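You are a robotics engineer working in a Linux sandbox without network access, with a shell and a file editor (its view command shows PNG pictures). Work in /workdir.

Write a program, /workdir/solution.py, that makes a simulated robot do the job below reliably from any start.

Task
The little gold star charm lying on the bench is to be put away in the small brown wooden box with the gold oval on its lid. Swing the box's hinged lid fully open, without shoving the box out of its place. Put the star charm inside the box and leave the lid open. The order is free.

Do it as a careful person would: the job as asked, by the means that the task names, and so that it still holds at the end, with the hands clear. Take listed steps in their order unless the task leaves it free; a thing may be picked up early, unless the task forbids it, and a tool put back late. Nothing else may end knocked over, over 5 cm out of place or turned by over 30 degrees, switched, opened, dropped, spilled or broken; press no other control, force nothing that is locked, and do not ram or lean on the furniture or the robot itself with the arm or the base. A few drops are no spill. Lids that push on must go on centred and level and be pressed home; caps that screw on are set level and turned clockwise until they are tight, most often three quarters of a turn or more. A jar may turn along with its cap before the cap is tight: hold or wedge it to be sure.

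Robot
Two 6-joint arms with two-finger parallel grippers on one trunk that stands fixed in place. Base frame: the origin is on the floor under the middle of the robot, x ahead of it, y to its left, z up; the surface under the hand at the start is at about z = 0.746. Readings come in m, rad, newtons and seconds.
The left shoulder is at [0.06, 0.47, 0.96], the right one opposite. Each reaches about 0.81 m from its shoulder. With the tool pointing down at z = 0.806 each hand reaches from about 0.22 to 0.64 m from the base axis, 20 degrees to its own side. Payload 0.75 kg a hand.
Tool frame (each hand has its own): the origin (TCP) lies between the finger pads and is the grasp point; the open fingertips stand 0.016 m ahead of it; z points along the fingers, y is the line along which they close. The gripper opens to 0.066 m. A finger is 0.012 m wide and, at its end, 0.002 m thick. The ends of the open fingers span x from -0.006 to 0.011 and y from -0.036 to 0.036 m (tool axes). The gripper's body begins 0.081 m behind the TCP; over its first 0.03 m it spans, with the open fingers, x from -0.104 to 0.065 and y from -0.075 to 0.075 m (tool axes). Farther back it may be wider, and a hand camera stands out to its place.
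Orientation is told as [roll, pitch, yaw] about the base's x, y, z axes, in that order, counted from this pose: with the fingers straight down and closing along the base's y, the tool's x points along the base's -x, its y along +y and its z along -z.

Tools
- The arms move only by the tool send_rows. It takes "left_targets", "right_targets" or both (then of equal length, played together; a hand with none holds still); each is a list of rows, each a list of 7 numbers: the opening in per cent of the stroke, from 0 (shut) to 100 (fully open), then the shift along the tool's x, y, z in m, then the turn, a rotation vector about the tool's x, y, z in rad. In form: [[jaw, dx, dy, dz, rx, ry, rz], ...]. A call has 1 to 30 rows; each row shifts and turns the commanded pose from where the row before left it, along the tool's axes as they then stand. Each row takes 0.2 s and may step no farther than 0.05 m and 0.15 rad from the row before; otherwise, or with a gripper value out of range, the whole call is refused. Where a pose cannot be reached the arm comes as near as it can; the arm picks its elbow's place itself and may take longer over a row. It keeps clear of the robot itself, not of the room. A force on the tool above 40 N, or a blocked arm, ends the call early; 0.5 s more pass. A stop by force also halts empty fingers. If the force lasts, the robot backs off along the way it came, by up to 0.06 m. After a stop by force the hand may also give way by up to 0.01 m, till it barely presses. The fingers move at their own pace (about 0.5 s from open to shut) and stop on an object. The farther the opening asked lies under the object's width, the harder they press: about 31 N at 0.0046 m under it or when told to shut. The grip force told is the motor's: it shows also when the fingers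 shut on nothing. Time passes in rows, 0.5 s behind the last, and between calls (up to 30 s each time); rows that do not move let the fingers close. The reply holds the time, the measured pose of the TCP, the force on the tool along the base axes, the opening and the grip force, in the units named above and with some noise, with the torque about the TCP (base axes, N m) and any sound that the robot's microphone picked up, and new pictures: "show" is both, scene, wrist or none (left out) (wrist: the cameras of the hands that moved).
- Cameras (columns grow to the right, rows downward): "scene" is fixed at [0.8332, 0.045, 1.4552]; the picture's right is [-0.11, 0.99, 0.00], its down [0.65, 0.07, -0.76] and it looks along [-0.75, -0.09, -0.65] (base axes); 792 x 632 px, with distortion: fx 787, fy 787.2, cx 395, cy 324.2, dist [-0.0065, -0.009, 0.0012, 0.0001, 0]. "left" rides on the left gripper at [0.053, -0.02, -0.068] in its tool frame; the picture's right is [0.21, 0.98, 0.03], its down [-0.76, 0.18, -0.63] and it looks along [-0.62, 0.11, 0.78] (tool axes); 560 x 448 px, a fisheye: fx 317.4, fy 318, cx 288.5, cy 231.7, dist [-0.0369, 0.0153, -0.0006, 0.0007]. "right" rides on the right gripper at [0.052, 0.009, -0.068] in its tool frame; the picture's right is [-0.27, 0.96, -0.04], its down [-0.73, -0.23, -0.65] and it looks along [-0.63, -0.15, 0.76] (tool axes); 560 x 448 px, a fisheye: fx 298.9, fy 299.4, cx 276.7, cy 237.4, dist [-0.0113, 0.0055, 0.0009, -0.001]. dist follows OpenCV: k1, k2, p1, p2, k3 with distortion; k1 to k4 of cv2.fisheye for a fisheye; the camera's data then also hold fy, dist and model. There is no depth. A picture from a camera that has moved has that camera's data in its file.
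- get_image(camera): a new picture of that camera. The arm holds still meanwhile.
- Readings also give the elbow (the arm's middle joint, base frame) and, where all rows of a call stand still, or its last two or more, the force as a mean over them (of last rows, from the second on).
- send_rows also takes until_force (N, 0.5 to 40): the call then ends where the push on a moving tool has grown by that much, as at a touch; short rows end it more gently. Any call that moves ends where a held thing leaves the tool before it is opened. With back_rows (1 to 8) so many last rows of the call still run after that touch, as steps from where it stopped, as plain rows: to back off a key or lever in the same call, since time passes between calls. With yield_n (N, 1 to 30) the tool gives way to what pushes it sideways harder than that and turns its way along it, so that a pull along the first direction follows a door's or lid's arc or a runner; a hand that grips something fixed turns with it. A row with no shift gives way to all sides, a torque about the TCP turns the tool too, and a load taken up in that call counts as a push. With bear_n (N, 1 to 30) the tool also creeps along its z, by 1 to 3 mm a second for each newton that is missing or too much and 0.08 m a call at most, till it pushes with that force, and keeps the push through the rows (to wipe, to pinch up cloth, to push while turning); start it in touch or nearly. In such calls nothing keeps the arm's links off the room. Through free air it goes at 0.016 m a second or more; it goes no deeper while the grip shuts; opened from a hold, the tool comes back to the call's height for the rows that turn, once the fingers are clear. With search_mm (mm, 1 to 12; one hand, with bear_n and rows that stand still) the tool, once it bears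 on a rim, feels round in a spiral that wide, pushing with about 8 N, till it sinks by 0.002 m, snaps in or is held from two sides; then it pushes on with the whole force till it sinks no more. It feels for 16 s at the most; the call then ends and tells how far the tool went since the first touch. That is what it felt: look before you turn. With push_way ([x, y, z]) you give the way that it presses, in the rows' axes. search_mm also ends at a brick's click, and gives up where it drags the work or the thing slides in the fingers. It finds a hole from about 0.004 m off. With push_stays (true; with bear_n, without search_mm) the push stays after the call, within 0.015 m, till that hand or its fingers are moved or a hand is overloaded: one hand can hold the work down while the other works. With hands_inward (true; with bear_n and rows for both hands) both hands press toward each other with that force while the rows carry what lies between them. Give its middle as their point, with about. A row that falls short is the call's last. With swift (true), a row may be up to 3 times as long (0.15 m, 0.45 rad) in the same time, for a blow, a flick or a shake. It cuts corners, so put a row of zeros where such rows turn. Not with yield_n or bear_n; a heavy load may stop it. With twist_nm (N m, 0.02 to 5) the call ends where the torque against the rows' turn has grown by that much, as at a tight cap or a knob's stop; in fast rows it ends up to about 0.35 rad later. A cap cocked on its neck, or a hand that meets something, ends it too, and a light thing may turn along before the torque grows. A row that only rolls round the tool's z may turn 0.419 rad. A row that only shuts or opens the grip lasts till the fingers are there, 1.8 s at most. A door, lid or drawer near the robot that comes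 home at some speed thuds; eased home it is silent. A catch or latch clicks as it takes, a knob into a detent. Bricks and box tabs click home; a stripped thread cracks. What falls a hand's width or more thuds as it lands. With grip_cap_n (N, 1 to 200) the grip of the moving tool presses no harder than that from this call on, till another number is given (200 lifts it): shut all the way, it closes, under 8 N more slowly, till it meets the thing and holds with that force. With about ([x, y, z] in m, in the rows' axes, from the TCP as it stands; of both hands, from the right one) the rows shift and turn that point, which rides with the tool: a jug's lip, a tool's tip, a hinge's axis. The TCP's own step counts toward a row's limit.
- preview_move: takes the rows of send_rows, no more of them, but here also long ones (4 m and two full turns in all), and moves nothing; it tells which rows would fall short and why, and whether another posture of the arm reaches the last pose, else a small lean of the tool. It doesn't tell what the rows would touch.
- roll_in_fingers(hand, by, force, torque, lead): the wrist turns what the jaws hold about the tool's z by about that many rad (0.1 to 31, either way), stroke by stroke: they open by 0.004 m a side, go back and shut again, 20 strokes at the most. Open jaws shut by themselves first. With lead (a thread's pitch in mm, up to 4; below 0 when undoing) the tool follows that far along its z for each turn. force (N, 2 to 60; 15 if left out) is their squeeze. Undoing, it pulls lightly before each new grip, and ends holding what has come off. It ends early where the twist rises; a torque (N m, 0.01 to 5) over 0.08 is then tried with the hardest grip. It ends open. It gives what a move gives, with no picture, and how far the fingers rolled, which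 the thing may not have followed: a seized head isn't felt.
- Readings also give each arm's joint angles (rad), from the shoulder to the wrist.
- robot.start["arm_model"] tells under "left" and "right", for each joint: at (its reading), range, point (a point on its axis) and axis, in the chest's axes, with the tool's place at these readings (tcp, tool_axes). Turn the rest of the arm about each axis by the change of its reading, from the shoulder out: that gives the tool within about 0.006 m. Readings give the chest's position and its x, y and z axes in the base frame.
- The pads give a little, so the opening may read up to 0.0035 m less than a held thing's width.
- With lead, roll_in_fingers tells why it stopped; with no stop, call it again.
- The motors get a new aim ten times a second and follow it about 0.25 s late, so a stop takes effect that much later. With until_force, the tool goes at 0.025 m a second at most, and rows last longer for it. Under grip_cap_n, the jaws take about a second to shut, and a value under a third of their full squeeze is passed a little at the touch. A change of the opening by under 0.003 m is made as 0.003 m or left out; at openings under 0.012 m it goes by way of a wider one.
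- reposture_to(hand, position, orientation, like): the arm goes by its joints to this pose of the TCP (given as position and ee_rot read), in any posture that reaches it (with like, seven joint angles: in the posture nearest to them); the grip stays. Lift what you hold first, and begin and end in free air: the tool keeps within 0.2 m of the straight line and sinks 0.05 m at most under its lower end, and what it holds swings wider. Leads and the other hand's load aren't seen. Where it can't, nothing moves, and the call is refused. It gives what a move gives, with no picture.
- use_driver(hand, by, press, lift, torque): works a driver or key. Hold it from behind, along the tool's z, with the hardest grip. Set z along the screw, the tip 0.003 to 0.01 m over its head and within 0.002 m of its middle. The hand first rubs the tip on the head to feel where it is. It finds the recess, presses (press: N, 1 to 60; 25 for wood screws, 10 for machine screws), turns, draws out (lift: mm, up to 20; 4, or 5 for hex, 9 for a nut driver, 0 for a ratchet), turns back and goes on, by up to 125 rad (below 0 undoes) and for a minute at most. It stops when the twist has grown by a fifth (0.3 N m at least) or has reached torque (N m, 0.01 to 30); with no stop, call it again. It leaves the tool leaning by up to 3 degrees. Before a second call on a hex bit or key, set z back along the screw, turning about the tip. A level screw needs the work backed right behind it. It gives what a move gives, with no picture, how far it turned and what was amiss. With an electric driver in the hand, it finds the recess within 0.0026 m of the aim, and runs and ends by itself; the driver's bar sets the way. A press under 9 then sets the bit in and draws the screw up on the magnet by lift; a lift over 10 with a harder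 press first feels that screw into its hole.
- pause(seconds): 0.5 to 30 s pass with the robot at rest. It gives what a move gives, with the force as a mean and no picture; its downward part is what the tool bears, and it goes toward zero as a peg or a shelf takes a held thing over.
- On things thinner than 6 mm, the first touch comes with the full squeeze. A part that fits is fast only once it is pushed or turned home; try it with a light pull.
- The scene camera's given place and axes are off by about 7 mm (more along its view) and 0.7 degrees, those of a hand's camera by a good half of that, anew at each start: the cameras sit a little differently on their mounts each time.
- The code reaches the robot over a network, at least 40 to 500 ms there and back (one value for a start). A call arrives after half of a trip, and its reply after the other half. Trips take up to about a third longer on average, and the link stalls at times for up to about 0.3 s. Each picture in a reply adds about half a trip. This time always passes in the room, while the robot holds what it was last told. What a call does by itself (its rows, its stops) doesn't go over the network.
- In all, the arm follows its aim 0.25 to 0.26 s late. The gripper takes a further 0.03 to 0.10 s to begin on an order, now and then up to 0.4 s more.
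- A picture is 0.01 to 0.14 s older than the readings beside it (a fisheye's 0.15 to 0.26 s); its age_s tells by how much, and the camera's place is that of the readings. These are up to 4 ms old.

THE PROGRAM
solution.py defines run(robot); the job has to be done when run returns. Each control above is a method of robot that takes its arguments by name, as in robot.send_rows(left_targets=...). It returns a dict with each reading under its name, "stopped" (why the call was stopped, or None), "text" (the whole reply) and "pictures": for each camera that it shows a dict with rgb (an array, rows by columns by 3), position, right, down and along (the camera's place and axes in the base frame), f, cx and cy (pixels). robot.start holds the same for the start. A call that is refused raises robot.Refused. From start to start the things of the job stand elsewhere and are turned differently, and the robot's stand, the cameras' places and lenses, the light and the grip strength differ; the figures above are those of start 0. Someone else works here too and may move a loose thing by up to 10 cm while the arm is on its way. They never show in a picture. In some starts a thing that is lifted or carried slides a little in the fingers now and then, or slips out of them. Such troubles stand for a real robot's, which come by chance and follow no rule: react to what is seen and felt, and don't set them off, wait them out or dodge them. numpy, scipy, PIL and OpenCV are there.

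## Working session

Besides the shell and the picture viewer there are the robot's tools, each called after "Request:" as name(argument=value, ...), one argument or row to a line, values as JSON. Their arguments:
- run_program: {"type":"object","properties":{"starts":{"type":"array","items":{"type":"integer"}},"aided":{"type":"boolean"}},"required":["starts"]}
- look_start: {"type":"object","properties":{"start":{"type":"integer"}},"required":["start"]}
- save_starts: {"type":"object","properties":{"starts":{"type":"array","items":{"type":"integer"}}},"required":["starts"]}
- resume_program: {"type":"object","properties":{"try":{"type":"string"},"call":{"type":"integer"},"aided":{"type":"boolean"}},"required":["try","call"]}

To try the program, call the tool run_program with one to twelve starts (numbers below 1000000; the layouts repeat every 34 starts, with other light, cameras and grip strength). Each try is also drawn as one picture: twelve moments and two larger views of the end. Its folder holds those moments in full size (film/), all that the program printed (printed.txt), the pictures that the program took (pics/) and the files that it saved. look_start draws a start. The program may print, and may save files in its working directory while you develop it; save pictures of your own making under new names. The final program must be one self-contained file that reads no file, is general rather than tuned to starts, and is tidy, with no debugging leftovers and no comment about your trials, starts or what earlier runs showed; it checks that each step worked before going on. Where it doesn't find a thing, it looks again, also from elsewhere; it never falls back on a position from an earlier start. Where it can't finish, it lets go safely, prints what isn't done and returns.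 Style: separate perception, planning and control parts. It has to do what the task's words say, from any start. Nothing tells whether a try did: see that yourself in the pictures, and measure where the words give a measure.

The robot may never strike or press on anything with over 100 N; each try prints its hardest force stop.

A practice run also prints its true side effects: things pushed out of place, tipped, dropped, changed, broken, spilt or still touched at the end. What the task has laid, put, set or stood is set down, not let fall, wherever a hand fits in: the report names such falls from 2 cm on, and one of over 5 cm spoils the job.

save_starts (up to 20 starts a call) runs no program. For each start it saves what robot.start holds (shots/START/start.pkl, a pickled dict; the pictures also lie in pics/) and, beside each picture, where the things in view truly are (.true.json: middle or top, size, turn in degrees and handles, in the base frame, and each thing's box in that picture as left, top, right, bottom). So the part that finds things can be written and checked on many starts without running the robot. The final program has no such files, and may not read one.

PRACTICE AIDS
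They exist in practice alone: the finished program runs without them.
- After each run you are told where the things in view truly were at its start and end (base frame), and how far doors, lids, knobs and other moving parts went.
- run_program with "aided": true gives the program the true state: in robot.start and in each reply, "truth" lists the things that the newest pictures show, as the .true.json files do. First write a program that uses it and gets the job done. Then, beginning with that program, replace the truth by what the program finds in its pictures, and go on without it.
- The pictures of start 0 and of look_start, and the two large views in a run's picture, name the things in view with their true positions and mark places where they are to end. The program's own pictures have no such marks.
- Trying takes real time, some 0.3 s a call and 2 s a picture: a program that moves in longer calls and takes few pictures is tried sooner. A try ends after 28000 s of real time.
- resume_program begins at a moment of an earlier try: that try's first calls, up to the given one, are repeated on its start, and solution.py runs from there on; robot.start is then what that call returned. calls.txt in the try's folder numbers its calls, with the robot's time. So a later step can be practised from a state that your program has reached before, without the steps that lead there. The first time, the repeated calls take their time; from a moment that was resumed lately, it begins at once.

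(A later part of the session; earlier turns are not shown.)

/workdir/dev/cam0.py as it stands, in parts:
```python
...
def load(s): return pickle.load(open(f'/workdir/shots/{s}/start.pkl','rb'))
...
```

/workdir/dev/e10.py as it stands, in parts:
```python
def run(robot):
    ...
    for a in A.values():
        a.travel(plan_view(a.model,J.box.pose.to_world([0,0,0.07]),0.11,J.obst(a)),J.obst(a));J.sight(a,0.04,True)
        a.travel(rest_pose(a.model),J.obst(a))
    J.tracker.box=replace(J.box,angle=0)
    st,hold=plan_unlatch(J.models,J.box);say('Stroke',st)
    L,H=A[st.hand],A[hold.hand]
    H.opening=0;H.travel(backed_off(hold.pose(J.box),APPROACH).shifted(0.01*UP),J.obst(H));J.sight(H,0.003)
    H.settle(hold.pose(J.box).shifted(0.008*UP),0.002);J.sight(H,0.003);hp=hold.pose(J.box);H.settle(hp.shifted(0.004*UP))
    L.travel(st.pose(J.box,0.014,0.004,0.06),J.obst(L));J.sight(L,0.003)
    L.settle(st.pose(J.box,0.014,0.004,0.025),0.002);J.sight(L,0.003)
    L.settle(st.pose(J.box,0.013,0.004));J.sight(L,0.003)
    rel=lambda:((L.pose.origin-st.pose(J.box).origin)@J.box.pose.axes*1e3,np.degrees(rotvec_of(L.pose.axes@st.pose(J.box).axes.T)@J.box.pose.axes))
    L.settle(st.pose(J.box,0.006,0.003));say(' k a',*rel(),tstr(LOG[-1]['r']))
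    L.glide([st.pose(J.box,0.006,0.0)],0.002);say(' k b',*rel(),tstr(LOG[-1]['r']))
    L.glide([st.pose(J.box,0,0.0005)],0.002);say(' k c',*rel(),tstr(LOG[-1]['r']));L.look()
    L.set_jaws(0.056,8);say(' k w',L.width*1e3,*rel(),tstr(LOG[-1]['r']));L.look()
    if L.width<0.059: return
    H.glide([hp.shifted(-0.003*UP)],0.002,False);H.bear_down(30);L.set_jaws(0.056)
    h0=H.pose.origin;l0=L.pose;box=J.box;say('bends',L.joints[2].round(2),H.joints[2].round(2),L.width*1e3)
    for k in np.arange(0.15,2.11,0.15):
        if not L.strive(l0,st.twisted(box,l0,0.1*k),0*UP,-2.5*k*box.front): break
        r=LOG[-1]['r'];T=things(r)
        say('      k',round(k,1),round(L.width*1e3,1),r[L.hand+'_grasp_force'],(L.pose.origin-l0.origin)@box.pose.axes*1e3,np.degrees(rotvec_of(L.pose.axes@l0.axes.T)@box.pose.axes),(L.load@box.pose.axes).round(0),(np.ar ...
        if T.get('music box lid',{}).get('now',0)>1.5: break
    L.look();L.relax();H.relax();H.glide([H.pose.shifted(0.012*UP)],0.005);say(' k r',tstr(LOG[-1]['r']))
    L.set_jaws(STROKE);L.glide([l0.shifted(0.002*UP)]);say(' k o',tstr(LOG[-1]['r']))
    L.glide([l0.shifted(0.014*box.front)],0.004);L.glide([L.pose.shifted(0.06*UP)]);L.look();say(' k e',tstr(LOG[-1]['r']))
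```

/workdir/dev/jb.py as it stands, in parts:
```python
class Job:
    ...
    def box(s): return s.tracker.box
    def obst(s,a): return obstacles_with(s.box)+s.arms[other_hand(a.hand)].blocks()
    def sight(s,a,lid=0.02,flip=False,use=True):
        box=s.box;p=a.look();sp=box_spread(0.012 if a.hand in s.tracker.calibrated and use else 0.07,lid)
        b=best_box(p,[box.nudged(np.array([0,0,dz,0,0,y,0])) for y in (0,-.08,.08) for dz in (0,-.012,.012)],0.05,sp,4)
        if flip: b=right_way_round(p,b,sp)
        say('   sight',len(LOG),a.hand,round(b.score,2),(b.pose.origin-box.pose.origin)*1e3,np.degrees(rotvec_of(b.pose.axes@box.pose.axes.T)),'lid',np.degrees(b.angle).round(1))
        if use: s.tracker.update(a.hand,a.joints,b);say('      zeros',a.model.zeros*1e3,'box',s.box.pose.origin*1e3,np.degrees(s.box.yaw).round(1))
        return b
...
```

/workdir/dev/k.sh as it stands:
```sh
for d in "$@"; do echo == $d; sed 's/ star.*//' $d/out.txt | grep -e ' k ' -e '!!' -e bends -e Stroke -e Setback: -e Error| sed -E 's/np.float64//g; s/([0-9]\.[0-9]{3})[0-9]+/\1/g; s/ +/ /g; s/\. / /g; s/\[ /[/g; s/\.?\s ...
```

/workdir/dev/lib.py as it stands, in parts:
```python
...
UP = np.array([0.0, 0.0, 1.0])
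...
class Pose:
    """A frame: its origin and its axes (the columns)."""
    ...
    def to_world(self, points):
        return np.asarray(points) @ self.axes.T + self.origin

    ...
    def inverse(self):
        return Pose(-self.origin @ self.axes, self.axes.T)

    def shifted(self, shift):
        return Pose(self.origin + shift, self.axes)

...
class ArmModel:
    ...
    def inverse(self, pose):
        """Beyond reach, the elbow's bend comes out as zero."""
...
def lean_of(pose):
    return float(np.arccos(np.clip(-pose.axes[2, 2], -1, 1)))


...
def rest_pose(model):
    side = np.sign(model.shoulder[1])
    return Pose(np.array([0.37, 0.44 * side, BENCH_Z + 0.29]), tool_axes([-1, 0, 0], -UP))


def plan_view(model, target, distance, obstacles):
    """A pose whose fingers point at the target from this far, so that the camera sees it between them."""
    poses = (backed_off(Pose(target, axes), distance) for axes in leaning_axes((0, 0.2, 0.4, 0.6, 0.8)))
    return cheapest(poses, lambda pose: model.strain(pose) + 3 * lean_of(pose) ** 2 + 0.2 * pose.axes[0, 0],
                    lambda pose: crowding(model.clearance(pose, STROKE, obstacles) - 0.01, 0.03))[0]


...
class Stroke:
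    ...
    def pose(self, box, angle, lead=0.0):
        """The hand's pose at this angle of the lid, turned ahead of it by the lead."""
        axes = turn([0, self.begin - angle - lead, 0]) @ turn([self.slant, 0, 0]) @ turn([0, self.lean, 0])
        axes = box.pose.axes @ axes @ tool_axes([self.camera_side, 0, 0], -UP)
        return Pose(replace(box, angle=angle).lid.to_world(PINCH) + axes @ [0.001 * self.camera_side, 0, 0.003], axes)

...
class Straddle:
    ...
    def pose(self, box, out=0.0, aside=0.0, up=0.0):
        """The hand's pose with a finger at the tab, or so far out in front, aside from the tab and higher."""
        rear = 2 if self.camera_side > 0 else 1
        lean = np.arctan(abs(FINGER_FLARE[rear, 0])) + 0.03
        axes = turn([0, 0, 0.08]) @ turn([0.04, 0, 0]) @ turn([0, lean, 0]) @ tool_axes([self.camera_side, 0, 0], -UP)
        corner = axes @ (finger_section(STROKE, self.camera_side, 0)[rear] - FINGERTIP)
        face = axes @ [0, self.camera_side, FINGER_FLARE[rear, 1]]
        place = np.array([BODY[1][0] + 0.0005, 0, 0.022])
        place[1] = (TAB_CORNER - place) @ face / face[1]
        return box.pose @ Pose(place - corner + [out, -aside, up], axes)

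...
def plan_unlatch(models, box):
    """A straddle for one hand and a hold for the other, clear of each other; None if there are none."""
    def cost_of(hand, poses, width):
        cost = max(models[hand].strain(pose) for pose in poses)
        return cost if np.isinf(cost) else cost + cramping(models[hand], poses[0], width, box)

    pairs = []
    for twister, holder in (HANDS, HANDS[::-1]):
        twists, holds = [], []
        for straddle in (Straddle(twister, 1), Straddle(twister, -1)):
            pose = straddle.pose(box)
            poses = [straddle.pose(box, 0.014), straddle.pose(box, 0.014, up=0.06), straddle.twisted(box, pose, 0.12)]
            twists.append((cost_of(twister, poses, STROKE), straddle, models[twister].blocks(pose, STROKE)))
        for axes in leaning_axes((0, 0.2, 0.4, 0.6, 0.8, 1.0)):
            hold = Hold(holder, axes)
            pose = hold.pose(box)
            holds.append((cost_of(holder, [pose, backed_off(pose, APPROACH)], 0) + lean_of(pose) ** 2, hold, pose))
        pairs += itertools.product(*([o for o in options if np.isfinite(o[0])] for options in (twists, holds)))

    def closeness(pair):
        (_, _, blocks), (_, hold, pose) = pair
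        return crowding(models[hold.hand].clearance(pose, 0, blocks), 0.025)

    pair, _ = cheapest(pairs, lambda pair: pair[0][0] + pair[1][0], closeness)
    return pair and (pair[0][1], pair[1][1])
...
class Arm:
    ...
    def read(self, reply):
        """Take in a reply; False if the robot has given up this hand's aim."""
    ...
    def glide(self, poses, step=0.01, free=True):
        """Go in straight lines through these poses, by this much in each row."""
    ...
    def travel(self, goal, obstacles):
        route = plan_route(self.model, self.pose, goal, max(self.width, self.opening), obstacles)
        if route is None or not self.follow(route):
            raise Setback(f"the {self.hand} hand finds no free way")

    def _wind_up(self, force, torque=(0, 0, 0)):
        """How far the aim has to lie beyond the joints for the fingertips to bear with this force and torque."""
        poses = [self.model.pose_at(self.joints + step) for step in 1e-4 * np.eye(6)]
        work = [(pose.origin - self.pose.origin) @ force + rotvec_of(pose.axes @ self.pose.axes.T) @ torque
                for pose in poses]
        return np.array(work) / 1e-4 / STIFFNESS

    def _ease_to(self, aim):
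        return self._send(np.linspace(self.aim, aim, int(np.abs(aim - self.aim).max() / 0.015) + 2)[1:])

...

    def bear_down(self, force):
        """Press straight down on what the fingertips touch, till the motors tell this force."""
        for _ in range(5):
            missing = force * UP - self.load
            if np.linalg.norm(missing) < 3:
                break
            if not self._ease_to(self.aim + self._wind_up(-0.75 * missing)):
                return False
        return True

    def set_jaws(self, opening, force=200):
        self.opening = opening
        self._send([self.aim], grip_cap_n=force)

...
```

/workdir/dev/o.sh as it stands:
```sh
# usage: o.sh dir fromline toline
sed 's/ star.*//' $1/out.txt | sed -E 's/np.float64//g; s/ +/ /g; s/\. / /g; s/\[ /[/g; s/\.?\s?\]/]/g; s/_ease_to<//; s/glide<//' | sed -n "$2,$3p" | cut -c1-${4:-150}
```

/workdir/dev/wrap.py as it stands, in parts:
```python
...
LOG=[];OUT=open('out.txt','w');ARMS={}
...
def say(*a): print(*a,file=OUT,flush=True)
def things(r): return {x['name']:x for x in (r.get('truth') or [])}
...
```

```bash
cd /workdir && python - <<'E'
p='src/30_arm.py';s=open(p).read()
a=s.index('    def bear_down');b=s.index('    def set_jaws')
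s=s[:a]+'''    def bear_down(self, force):
        """Press on what the fingertips touch, till the motors tell this force, friction and all."""
        for _ in range(6):
            missing = np.sqrt(max(0.0, force ** 2 - self.load[:2] @ self.load[:2])) - self.load[2]
            if missing < 2:
                break
            if not self._ease_to(self.aim + self._wind_up(-min(10.0, 0.7 * missing) * UP)):
                return False
        return True

'''+s[b:]
open(p,'w').write(s)
p='src/21_plan.py';s=open(p).read()
s=s.replace("+ lean_of(pose) ** 2, hold, pose))","+ lean_of(pose) ** 2 + 8 * max(0.0, 1.4 - models[holder].inverse(pose)[2]) ** 2, hold, pose))")
open(p,'w').write(s)
p='dev/e10.py';s=open(p).read()
s=s.replace("H.bear_down(30);L.set_jaws(0.056)","H.bear_down(33);L.set_jaws(0.056)")
s=s.replace("J.box,0.014,0.004,0.06","J.box,0.02,0.0,0.06").replace("J.box,0.014,0.004,0.025","J.box,0.02,0.003,0.025").replace("J.box,0.013,0.004","J.box,0.016,0.004")
s=s.replace("np.arange(0.15,2.11,0.15)","np.arange(0.2,3.11,0.2)")
open('dev/e10.py','w').write(s)
E
sed -i 's/turn(\[0, 0, 0.08\])/turn([0, 0, 0.12])/' src/21_plan.py
bash dev/build.sh; cat dev/lib.py dev/jb.py dev/e10.py dev/wrap.py > solution.py
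```

```text
(no output)
```

Request:
run_program(
  starts=[3],
  aided=true,
)

```text
start 3: the program ran to its end; ended at 109 s after 66 calls; force stops 1, the hardest at 40 N; side effects: music box crank was changed; picture: runs/017_start3/film.png
truly, at the start (base frame, m): music box lid middle [0.303, 0.152, 0.822], turned to -0.0 degrees (shut 0.0, open 100.0); star charm middle [0.348, -0.269, 0.757], turned 166.0 degrees; music box middle [0.303, 0.152, 0.785], turned 179.0 degrees; music box crank middle [0.287, 0.214, 0.784], turned to 0.5 degrees (shut 0.0, open 360.0); brush washer key middle [0.46, -0.222, 0.782], slid to -0.0 (shut 0.0, open 0.002); nail drill switch middle [0.454, 0.29, 0.784], slid to 0.0 (shut 0.0, open 0.008); nail drill middle [0.456, 0.287, 0.767], turned -52.0 degrees; nail polish cap middle [0.554, 0.239, 0.809], turned -56.0 degrees; brush washer mat middle [0.528, -0.227, 0.788], turned to -0.0 degrees (shut 0.0, open 360.0); brush washer middle [0.514, -0.226, 0.793], turned -94.0 degrees; gel brush middle [0.579, 0.373, 0.834], turned -94.0 degrees; make-up brush middle [0.537, -0.097, 0.764], turned -4.0 degrees; make-up brush middle [0.54, -0.056, 0.764], turned 9.0 degrees; make-up brush middle [0.535, -0.127, 0.764], turned -4.0 degrees; bangle middle [0.545, 0.033, 0.763], turned -85.0 degrees; nail drill bit middle [0.511, 0.218, 0.765], turned to 0.0 degrees (shut 0.0, open 360.0)
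truly, at the end (base frame, m): music box lid middle [0.293, 0.14, 0.822], turned to -0.0 degrees (shut 0.0, open 100.0); star charm middle [0.348, -0.269, 0.757], turned 166.0 degrees; music box middle [0.293, 0.14, 0.785], turned -172.0 degrees; music box crank middle [0.269, 0.199, 0.776], turned to 29.3 degrees (shut 0.0, open 360.0); nail drill switch middle [0.454, 0.29, 0.784], slid to 0.0 (shut 0.0, open 0.008); nail drill middle [0.456, 0.287, 0.767], turned -52.0 degrees; ring middle [0.523, 0.089, 0.761], turned -85.0 degrees; nail drill bit middle [0.511, 0.218, 0.765], turned to 0.0 degrees (shut 0.0, open 360.0); ring dish middle [0.544, 0.05, 0.76], turned -85.0 degrees; ring middle [0.559, 0.092, 0.762], turned -85.0 degrees; bangle middle [0.545, 0.033, 0.763], turned -85.0 degrees; felt cleaning pad middle [0.564, 0.152, 0.767]; nail polish cap middle [0.554, 0.239, 0.809], turned -56.0 degrees; nail polish bottle middle [0.554, 0.239, 0.778], turned -56.0 degrees; loose nail tip middle [0.495, 0.383, 0.757], turned 44.0 degrees; make-up brush middle [0.54, -0.056, 0.764], turned 9.0 degrees
truly, parts that move: music box lid turns from 0 (shut) to 100 (open) degrees: -0 at the start, -0 to 0.1 on the way, -0 at the end; music box crank turns from 0 (shut) to 360 (open) degrees: 0.5 at the start, 0.5 to 29.4 on the way, 29.3 at the end; brush washer key slides from 0 (shut) to 2 (open) mm: -0 at the start, -0 to -0 on the way, -0 at the end; nail drill switch slides from 0 (shut) to 8 (open) mm: 0 at the start, 0 to 0 on the way, 0 at the end; brush washer mat turns from 0 (shut) to 360 (open) degrees: -0 at the start, -0 to -0 on the way, -0 at the end; nail drill bit turns from 0 (shut) to 360 (open) degrees: 0 at the start, 0 to 0 on the way, 0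 at the end; bag sealer arm turns from 0 (shut) to 18 (open) degrees: -0 at the start, -0 to -0 on the way, -0 at the end
```

```bash
cd /workdir && bash dev/o.sh runs/017_start3 36 90 | grep -v -e strive -e settle -e zeros; python - <<'E'
import pickle
L=pickle.load(open('/workdir/runs/017_start3/log.pkl','rb'))['log']
print([(i+1,t['now']) for i,e in enumerate(L) for t in e['r'].get('truth',[]) if t['name']=='music box crank' and i>25 and i%2])
E
```

```text
 k a [6.9 -3.5 -0] [-0.2 -0.3 -0.9] lid -0.0 box [0.303, 0.152, 0.785] 179.0 t0
32 l glide at [268.5 203 774.4] miss [0.9 0.5 0.5] w 66.0 F [10 -9 -9] lid 0.0 box [0.303, 0.152, 0.785] 179.0 t0
 k b [6.5 -0.9 0.5] [-0 -0.1 -0.2] lid 0.0 box [0.303, 0.152, 0.785] 179.0 t0
33 l glide at [269.4 196.7 774.2] miss [1.5 0.3 0.3] w 66.0 F [-6 11 4] lid -0.0 box [0.303, 0.151, 0.785] 179.0 t0
 k c [0.3 -2 0.3] [-0.3 0.3 0.1] lid -0.0 box [0.303, 0.151, 0.785] 179.0 t0
35 l set_jaws at [269.1 196.1 774.3] w 63.8 F [-1 6 5] lid 0.0 box [0.303, 0.15, 0.785] 179.0 t0
 k w 63.8 [-0.4 -1.7 0.5] [-0.4 0.2 -0.1] lid 0.0 box [0.303, 0.15, 0.785] 179.0 t0
37 r glide at [344.6 122.5 826.3] miss [0.3 1 3] w 0.0 F [-1 2 6] lid -0.0 box [0.303, 0.15, 0.785] 179.0 t0
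38 r bear_down at [344.6 122.6 825.9] w 0.0 F [1 5 14] lid 0.0 box [0.303, 0.15, 0.785] 179.0 t0
39 r bear_down at [344.6 122.7 825.7] w 0.0 F [3 10 19] lid 0.0 box [0.303, 0.15, 0.785] 179.0 t0
40 r bear_down at [344.6 122.4 825.5] w 0.0 F [4 14 25] lid 0.0 box [0.303, 0.15, 0.785] 179.0 t0
41 r bear_down at [344.7 122.6 825.3] w 0.0 F [-4 -5 27] lid -0.0 box [0.303, 0.15, 0.785] 179.0 t0
 !! 42 stopped in row 2 (right hand): the force on the tool passed its limit at 40 N (the readings are from after the stop); the commanded pose is now
42 r bear_down at [345.9 123.5 829.2] w 0.0 F [-0 -1 1] lid -0.0 box [0.302, 0.149, 0.785] 179.0 t0
43 l set_jaws at [268.7 195.1 774.5] w 63.3 F [1 -1 0] lid -0.0 box [0.302, 0.149, 0.786] 179.0 t0
bends 2.07 0.96 63.3
 k 0.2 63.3 31.5 [0.1 0.9 0.5] [-1.2 0.1 0.3] [-6 -11 -1] 1.7 H [-2 1 3] 0.0 1
 k 0.4 63.4 31.6 [0.3 2 0.8] [-2 0 0.8] [-7 -10 -7] 1.5 H [-3 2 4] 0.1 2
 k 0.6 63.5 32.6 [0.6 2.7 1.2] [-3.1 -0.1 0.7] [-4 -9 -11] 1.8 H [-5 3 5] 0.1 3
 k 0.8 63.7 32.9 [1.2 2.7 0.8] [-4.3 -0.1 0.3] [-7 -9 -9] 2.0 H [-6 5 6] 0.1 3
 k 1.0 64.0 32.6 [1.8 2.8 0.8] [-5.5 -0.1 -0.4] [-5 -7 -9] 2.2 H [-5 5 6] 0.1 4
 k 1.2 64.3 33.3 [2 2.2 2.1] [-6.9 -0.6 -1.4] [-8 -9 -13] 2.1 H [-7 5 6] 0.1 5
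 k 1.4 64.2 33.0 [2.9 1.4 2.8] [-8.3 -0.5 -1.7] [-4 -8 -11] 2.1 H [-7 6 6] 0.1 6
 k 1.6 64.5 33.8 [3.1 1 3.1] [-9.4 -0.6 -1.9] [-5 -9 -11] 2.4 H [-8 6 7] 0.1 6
 k 1.8 64.6 33.2 [3.3 0.8 3.4] [-10.5 -0.4 -2.1] [-7 -10 -13] 2.3 H [-9 6 7] 0.1 7
 k 2.0 64.8 33.5 [4 0.3 4.6] [-11.9 -0.6 -2.4] [-5 -12 -14] 2.4 H [-10 6 9] 0.1 8
 k 2.2 65.2 33.1 [4.7 -0.3 5.7] [-13.5 -0.8 -2.8] [-6 -11 -13] 2.4 H [-11 7 9] 0.1 9
 k 2.4 65.8 32.4 [5.5 -0.4 5.3] [-14.9 -1.1 -4] [-4 -12 -14] 2.1 H [-9 8 9] 0.1 10
 k 2.6 66.0 32.8 [5.5 -0.3 5.3] [-15.7 -1.2 -4.2] [-4 -10 -15] 2.2 H [-10 8 11] 0.1 10
 !! 57 stopped in row 9 (left hand): the held thing left the tool; the commanded pose is now the measured one [] None
59 l relax at [268.7 192 788.6] w 56.5 F [0 2 -3] lid -0.0 box [0.293, 0.141, 0.785] -172.0 t0
60 r relax at [343.9 125.8 837.3] w 0.0 F [-4 -9 -4] lid -0.0 box [0.293, 0.141, 0.785] -172.0 t0
61 r glide at [343.7 126.3 853.2] miss [-0.3 0.4 4] w 0.0 F [5 13 -6] lid -0.0 box [0.293, 0.141, 0.785] -172.0 t0
 k r lid -0.0 box [0.293, 0.141, 0.785] -172.0 t0
62 l set_jaws at [268.4 191.9 788.6] w 65.5 F [2 1 -3] lid -0.0 box [0.293, 0.14, 0.785] -172.0 t0
63 l glide at [265.7 192.1 776.1] miss [-2.9 -3 -0.4] w 65.5 F [-9 6 4] lid -0.0 box [0.293, 0.14, 0.785] -172.0 t0
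 k o lid -0.0 box [0.293, 0.14, 0.785] -172.0 t0
64 l glide at [269.6 209.7 774.8] miss [0.5 0.6 0.3] w 65.5 F [8 -9 -8] lid -0.0 box [0.293, 0.14, 0.785] -172.0 t0
[(28, 0.5), (30, 0.5), (32, 0.8), (34, 0.9), (36, 1.0), (38, 1.1), (40, 1.1), (42, 1.1), (44, 1.1), (46, 1.1), (48, 1.1), (50, 1.1), (52, 1.1), (54, 1.1), (56, 1.2), (58, 29.4), (60, 29.4), (62, 29.4), (64, 29.3), (66, 29.3)]
```

```bash
cd /workdir && cat > dev/e11.py <<'E'

def run(robot):
    J=Job(robot);A=J.arms
    for a in A.values(): a.travel(rest_pose(a.model),J.obst(a))
    H=A['left']
    H.travel(plan_view(H.model,J.box.pose.to_world([0,0,0.07]),0.11,J.obst(H)),J.obst(H));J.sight(H,0.2,True)
    hp=Pose(J.box.pose.to_world([0.03,0,0.0723]),H.pose.axes)
    H.opening=0;H.glide([hp.shifted(0.04*UP)]);J.sight(H);hp=Pose(J.box.pose.to_world([0.03,0,0.0723]),H.pose.axes)
    for z in [16,12,9,7,5,4,3,2,1,0,-1,-2,-3,-4,-6,-8,-10,-12,-14,-16,20]:
        ok=H.glide([hp.shifted(z*1e-3*UP)],0.003,False);r=LOG[-1]['r']
        say(' k',z,round((H.pose.origin-hp.origin)[2]*1e3,1),H.load.round(0),things(r).get('music box lid',{}).get('now'),r.get('sound'))
        if not ok: break
E
cat dev/lib.py dev/jb.py dev/e11.py dev/wrap.py > solution.py; bash dev/o.sh runs/008_start10 1 200 | grep -n 'lid' | sed -E 's/ at .* w / /; s/box.*\] //' | sed -n '18,40p'
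```

```text
21:18 l push 0.0 F [2 -1 7] lid -0.0 -67.0 t0
22:19 r travel 35.9 F [-3 -21 3] lid -0.0 -67.0 t0
23: sight 20 right 0.86 [-3.4 14.9 4.3] [1.7 2.6 0.7] lid 2.9
24:21 r settle 35.9 F [-5 -25 4] lid -0.0 -67.0 t0
25:22 r settle 35.9 F [6 24 -5] lid -0.0 -67.0 t0
26:23 r settle 35.9 F [5 28 -7] lid -0.0 -67.0 t0
27:24 r settle 35.9 F [-1 -2 -8] lid -0.0 -67.0 t0
28: sight 25 right 0.83 [-2 13.3 4.6] [2 3.2 1.5] lid 1.2
29:26 r settle 35.9 F [-5 -26 4] lid -0.0 -67.0 t0
30:27 r settle 35.9 F [-5 -26 4] lid -0.0 -67.0 t0
31:28 r settle 35.9 F [-4 -26 5] lid -0.0 -67.0 t0
32:29 r glide 35.9 F [-7 -28 4] lid -0.0 -67.0 t0
33:30 r set_jaws 15.4 F [-5 -19 3] lid -0.0 -69.0 t0
34:31 l push 0.0 F [3 2 16] lid -0.0 -69.0 t0
35:32 r push 15.4 F [4 8 -6] lid 0.1 -69.0 t0
37:33 l push 0.0 F [8 -4 20] lid 0.1 -69.0 t0
38:34 r push 15.4 F [1 -10 -8] lid 0.1 -69.0 t0
40:35 l push 0.0 F [4 1 22] lid 0.1 -69.0 t0
41:36 r push 15.4 F [5 5 -9] lid 0.1 -69.0 t0
43:37 l push 0.0 F [-6 6 21] lid 0.1 -69.0 t0
44:38 r push 15.4 F [4 -7 -10] lid 0.1 -69.0 t0
46:39 l push 0.0 F [2 0 26] lid 0.1 -69.0 t0
47:40 r push 15.4 F [6 -4 -12] lid 0.1 -69.0 t0
```

Request:
run_program(
  starts=[0,5],
  aided=true,
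)

```text
start 0: the program ran to its end; ended at 47 s after 27 calls; force stops 0; side effects: none; picture: runs/018_start0/film.png
truly, at the start (base frame, m): music box lid middle [0.282, 0.133, 0.819], turned to 6.6 degrees (shut 0.0, open 100.0); star charm middle [0.416, -0.213, 0.749], turned -110.0 degrees; music box middle [0.282, 0.133, 0.777], turned 82.0 degrees; music box crank middle [0.346, 0.141, 0.776], turned to 0.5 degrees (shut 0.0, open 360.0); brush washer key middle [0.499, -0.234, 0.774], slid to -0.0 (shut 0.0, open 0.002); bangle middle [0.55, 0.029, 0.755], turned -101.0 degrees; ring dish middle [0.553, 0.047, 0.752], turned -101.0 degrees; nail drill switch middle [0.52, 0.268, 0.776], slid to 0.0 (shut 0.0, open 0.008); ring middle [0.545, 0.092, 0.753], turned -101.0 degrees; make-up brush middle [0.572, -0.076, 0.756], turned -2.0 degrees; make-up brush middle [0.571, -0.106, 0.756], turned -2.0 degrees; brush washer mat middle [0.567, -0.236, 0.78], turned to -0.0 degrees (shut 0.0, open 360.0); brush washer middle [0.553, -0.235, 0.785], turned -92.0 degrees; make-up brush middle [0.57, -0.136, 0.756], turned -2.0 degrees; nail drill middle [0.522, 0.265, 0.759], turned -62.0 degrees; ring middle [0.58, 0.085, 0.754], turned -101.0 degrees
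truly, at the end (base frame, m): music box lid middle [0.283, 0.132, 0.814], turned to -0.0 degrees (shut 0.0, open 100.0); star charm middle [0.416, -0.213, 0.749], turned -110.0 degrees; music box middle [0.283, 0.132, 0.777], turned 82.0 degrees; music box crank middle [0.347, 0.14, 0.776], turned to 0.9 degrees (shut 0.0, open 360.0); ring middle [0.545, 0.092, 0.753], turned -101.0 degrees; nail drill middle [0.522, 0.265, 0.759], turned -62.0 degrees; nail drill bit middle [0.563, 0.187, 0.758], turned to 0.0 degrees (shut 0.0, open 360.0); ring dish middle [0.553, 0.047, 0.752], turned -101.0 degrees; bangle middle [0.55, 0.029, 0.755], turned -101.0 degrees; ring middle [0.58, 0.085, 0.754], turned -101.0 degrees; felt cleaning pad middle [0.59, 0.144, 0.76]; bag sealer arm middle [0.404, -0.623, 0.813], turned to -0.0 degrees (shut 0.0, open 18.0); nail polish cap middle [0.613, 0.198, 0.801], turned -42.0 degrees; water jug middle [0.545, -0.384, 0.809], turned -112.0 degrees; nail polish bottle middle [0.613, 0.198, 0.77], turned -42.0 degrees; nail polish cap middle [0.619, 0.267, 0.801], turned -89.0 degrees
truly, parts that move: music box lid turns from 0 (shut) to 100 (open) degrees: 6.6 at the start, -0 to 6.6 on the way, -0 at the end; music box crank turns from 0 (shut) to 360 (open) degrees: 0.5 at the start, 0.5 to 0.9 on the way, 0.9 at the end; brush washer key slides from 0 (shut) to 2 (open) mm: -0 at the start, -0 to -0 on the way, -0 at the end; nail drill switch slides from 0 (shut) to 8 (open) mm: 0 at the start, 0 to 0 on the way, 0 at the end; brush washer mat turns from 0 (shut) to 360 (open) degrees: -0 at the start, -0 to -0 on the way, -0 at the end; nail drill bit turns from 0 (shut) to 360 (open) degrees: 0 at the start, 0 to 0 on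 the way, 0 at the end; bag sealer arm turns from 0 (shut) to 18 (open) degrees: -0 at the start, -0 to -0 on the way, -0 at the end

start 5: the program ran to its end; ended at 49 s after 27 calls; force stops 0; side effects: the hand isn't clear of music box lid; picture: runs/018_start5/film.png
truly, at the start (base frame, m): music box lid middle [0.363, 0.138, 0.826], turned to 18.2 degrees (shut 0.0, open 100.0); star charm middle [0.292, -0.004, 0.748], turned 129.0 degrees; music box middle [0.362, 0.135, 0.776], turned -30.0 degrees; music box crank middle [0.345, 0.073, 0.775], turned to 0.5 degrees (shut 0.0, open 360.0); music box swan middle [0.362, 0.135, 0.78], turned to 0.0 degrees (shut 0.0, open 360.0); brush washer key middle [0.489, -0.135, 0.773], slid to -0.0 (shut 0.0, open 0.002); brush washer mat middle [0.557, -0.128, 0.779], turned to -0.0 degrees (shut 0.0, open 360.0); brush washer middle [0.543, -0.129, 0.784], turned -84.0 degrees; make-up brush middle [0.543, 0.001, 0.755], turned 6.0 degrees; make-up brush middle [0.54, 0.043, 0.755], turned -4.0 degrees; make-up brush middle [0.551, -0.034, 0.755], turned -8.0 degrees; bangle middle [0.552, 0.138, 0.754], turned -78.0 degrees; nail drill bit middle [0.407, 0.233, 0.757], turned to 0.0 degrees (shut 0.0, open 360.0); ring dish middle [0.548, 0.154, 0.751], turned -78.0 degrees; ring middle [0.523, 0.189, 0.752], turned -78.0 degrees; water jug middle [0.556, -0.277, 0.808], turned -104.0 degrees
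truly, at the end (base frame, m): music box lid middle [0.363, 0.133, 0.813], turned to -0.0 degrees (shut 0.0, open 100.0); star charm middle [0.292, -0.004, 0.748], turned 129.0 degrees; music box middle [0.363, 0.133, 0.776], turned -30.0 degrees; music box crank middle [0.347, 0.071, 0.775], turned to 1.8 degrees (shut 0.0, open 360.0); nail drill bit middle [0.407, 0.233, 0.757], turned to 0.0 degrees (shut 0.0, open 360.0); ring middle [0.523, 0.189, 0.752], turned -78.0 degrees; bangle middle [0.552, 0.138, 0.754], turned -78.0 degrees; nail drill switch middle [0.379, 0.321, 0.775], slid to 0.0 (shut 0.0, open 0.008); ring dish middle [0.548, 0.154, 0.751], turned -78.0 degrees; nail drill middle [0.38, 0.317, 0.758], turned -72.0 degrees; make-up brush middle [0.54, 0.043, 0.755], turned -4.0 degrees; felt cleaning pad middle [0.525, 0.251, 0.759]; ring middle [0.559, 0.197, 0.753], turned -78.0 degrees; make-up brush middle [0.543, 0.001, 0.755], turned 6.0 degrees; bag sealer arm middle [0.45, -0.534, 0.812], turned to -0.0 degrees (shut 0.0, open 18.0); make-up brush middle [0.551, -0.034, 0.755], turned -8.0 degrees
truly, parts that move: music box lid turns from 0 (shut) to 100 (open) degrees: 18.2 at the start, -0 to 18.2 on the way, -0 at the end; music box crank turns from 0 (shut) to 360 (open) degrees: 0.5 at the start, 0.3 to 1.8 on the way, 1.8 at the end; music box swan turns from 0 (shut) to 360 (open) degrees: 0 at the start, 0 to 0 on the way, 0 at the end; brush washer key slides from 0 (shut) to 2 (open) mm: -0 at the start, -0 to -0 on the way, -0 at the end; brush washer mat turns from 0 (shut) to 360 (open) degrees: -0 at the start, -0 to -0 on the way, -0 at the end; nail drill bit turns from 0 (shut) to 360 (open) degrees: 0 at the start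, 0 to 0 on the way, 0 at the end; nail drill switch slides from 0 (shut) to 8 (open) mm: 0 at the start, 0 to 0 on the way, 0 at the end; bag sealer arm turns from 0 (shut) to 18 (open) degrees: -0 at the start, -0 to -0 on the way, -0 at the end
```

```bash
cd /workdir && bash dev/k.sh runs/018_start0 runs/018_start5 | sed 's/ None//; s/ k //' | tr '\n' ';'
```

```text
== runs/018_start0;16 15.8 [2 -3 6] None;12 12.4 [3 -3 6] None;9 9.4 [3 -4 6] None;7 8.3 [-2 0 5] None;5 4.8 [2 -4 7] None;4 4.5 [4 -7 -5] None;3 4.9 [11 -14 -3] None;2 1.3 [-4 3 4] None;1 1.1 [6 -11 -4] None;0 1.2 [6 -9 -4] None;-1 0.2 [-6 6 8] None;-2 0.2 [-4 4 9] None;-3 0.2 [-3 3 10] None;-4 0.0 [-2 3 12] None;-6 -0.9 [-2 1 14] None;-8 -2.4 [1 2 15] None;-10 -2.4 [-2 7 17] None;-12 -2.4 [1 2 23] None;-14 -2.4 [-3 7 24] None;-16 -2.3 [-2 7 26] None;20 20.3 [-2 2 -9] None;== runs/018_start5;16 14.8 [-2 2 6] 10.3;12 10.9 [-4 4 4] 7.6;9 8.2 [-6 6 4] 5.6;7 7.6 [3 -4 6] 5.2;5 5.8 [2 -2 6] 3.6;4 4.8 [-11 12 0] 2.7;3 4.3 [-10 12 2] 2.6;2 4.4 [-8 14 2] 2.5;1 4.0 [3 -3 10] 2.3;0 4.0 [0 1 10] 2.3;-1 3.8 [-2 5 12] 2.1;-2 3.1 [2 -2 15] 1.8;-3 2.4 [4 -2 15] 1.1;-4 1.7 [-3 6 12] 0.6;-6 1.5 [2 -0 17] 0.5;-8 1.2 [-4 8 17] 0.2;-10 0.9 [-3 7 19] -0.0;-12 1.1 [-1 4 22] -0.0;-14 1.2 [-5 5 23] -0.0;-16 1.1 [0 -1 30] -0.0;20 18.4 [-1 1 -9] -0.0;
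```

```bash
cd /workdir && for d in runs/007_start10 runs/008_start10; do echo $d; bash dev/o.sh $d 1 300 | grep -v -e sight -e zeros | grep 'lid' | sed -E 's/ at .* w / /; s/box.*\] //' | grep -v 'lid -0.0' | tail -n 22 | cut -c1-70; done
```

```text
runs/007_start10
runs/008_start10
38 r push 15.4 F [4 -7 -10] lid 0.1 -69.0 t0
39 l push 0.0 F [2 0 26] lid 0.1 -69.0 t0
40 r push 15.4 F [6 -4 -12] lid 0.1 -69.0 t0
41 l push 0.0 F [3 -0 29] lid 0.1 -69.0 t0
42 r push 15.4 F [5 -3 -12] lid 0.1 -69.0 t0
43 r push 15.4 F [7 18 -11] lid 1.1 -69.0 t0
44 r push 15.4 F [7 4 -12] lid 1.0 -69.0 t0
45 r push 15.4 F [4 -12 -10] lid 2.4 -69.0 t0
46 r push 15.4 F [7 4 -11] lid 2.4 -69.0 t0
47 r push 15.4 F [10 9 -13] lid 2.7 -69.0 t0
48 r push 15.4 F [15 23 -15] lid 2.9 -69.0 t0
49 r push 15.4 F [11 12 -14] lid 2.9 -69.0 t0
50 r push 15.4 F [10 -3 -18] lid 2.9 -69.0 t0
51 r push 15.4 F [15 20 -17] lid 3.2 -70.0 t0
52 r push 15.4 F [10 -4 -17] lid 3.5 -70.0 t0
53 r push 15.7 F [0 2 0] lid 3.9 -71.0 t0
54 r push 15.7 F [4 14 -10] lid 18.4 -65.0 t0
57 r push 15.7 F [2 15 -7] lid 18.5 -65.0 t0
58 l push 0.0 F [8 -6 -3] lid 18.5 -65.0 t0
59 l glide 0.0 F [-1 -1 -8] lid 18.5 -65.0 t0
61 r set_jaws 35.6 F [3 17 -7] lid 18.5 -65.0 t0
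62 r glide 35.6 F [5 28 -6] lid 18.5 -65.0 t0
```

```bash
cd /workdir && python - <<'E'
p='dev/e11.py';s=open(p).read()
a=s.index('    for z in')
s=s[:a]+'''    H.glide([hp.shifted(0.015*UP)],0.005);f0=H.load[2];H.glide([hp.shifted(0.004*UP)],0.003,False);f0=(f0+H.load[2])/2;out=[]
    while H.load[2]<31 and len(out)<30:
        if not H._ease_to(H.aim+H._wind_up(-2*UP)): break
        out.append('%.0f:%s/%.1f'%(H.load[2]-f0,things(LOG[-1]['r']).get('music box lid',{}).get('now',''),(H.pose.origin-hp.origin)[2]*1e3))
    say(' k',round(f0),*out)
'''
s=s.replace("H.opening=0;H.glide([hp.shifted(0.04*UP)]);J.sight(H)","H.glide([hp.shifted(0.04*UP)]);J.sight(H);H.opening=0")
open(p,'w').write(s)
E
cat dev/lib.py dev/jb.py dev/e11.py dev/wrap.py > solution.py
```

```text
(no output)
```

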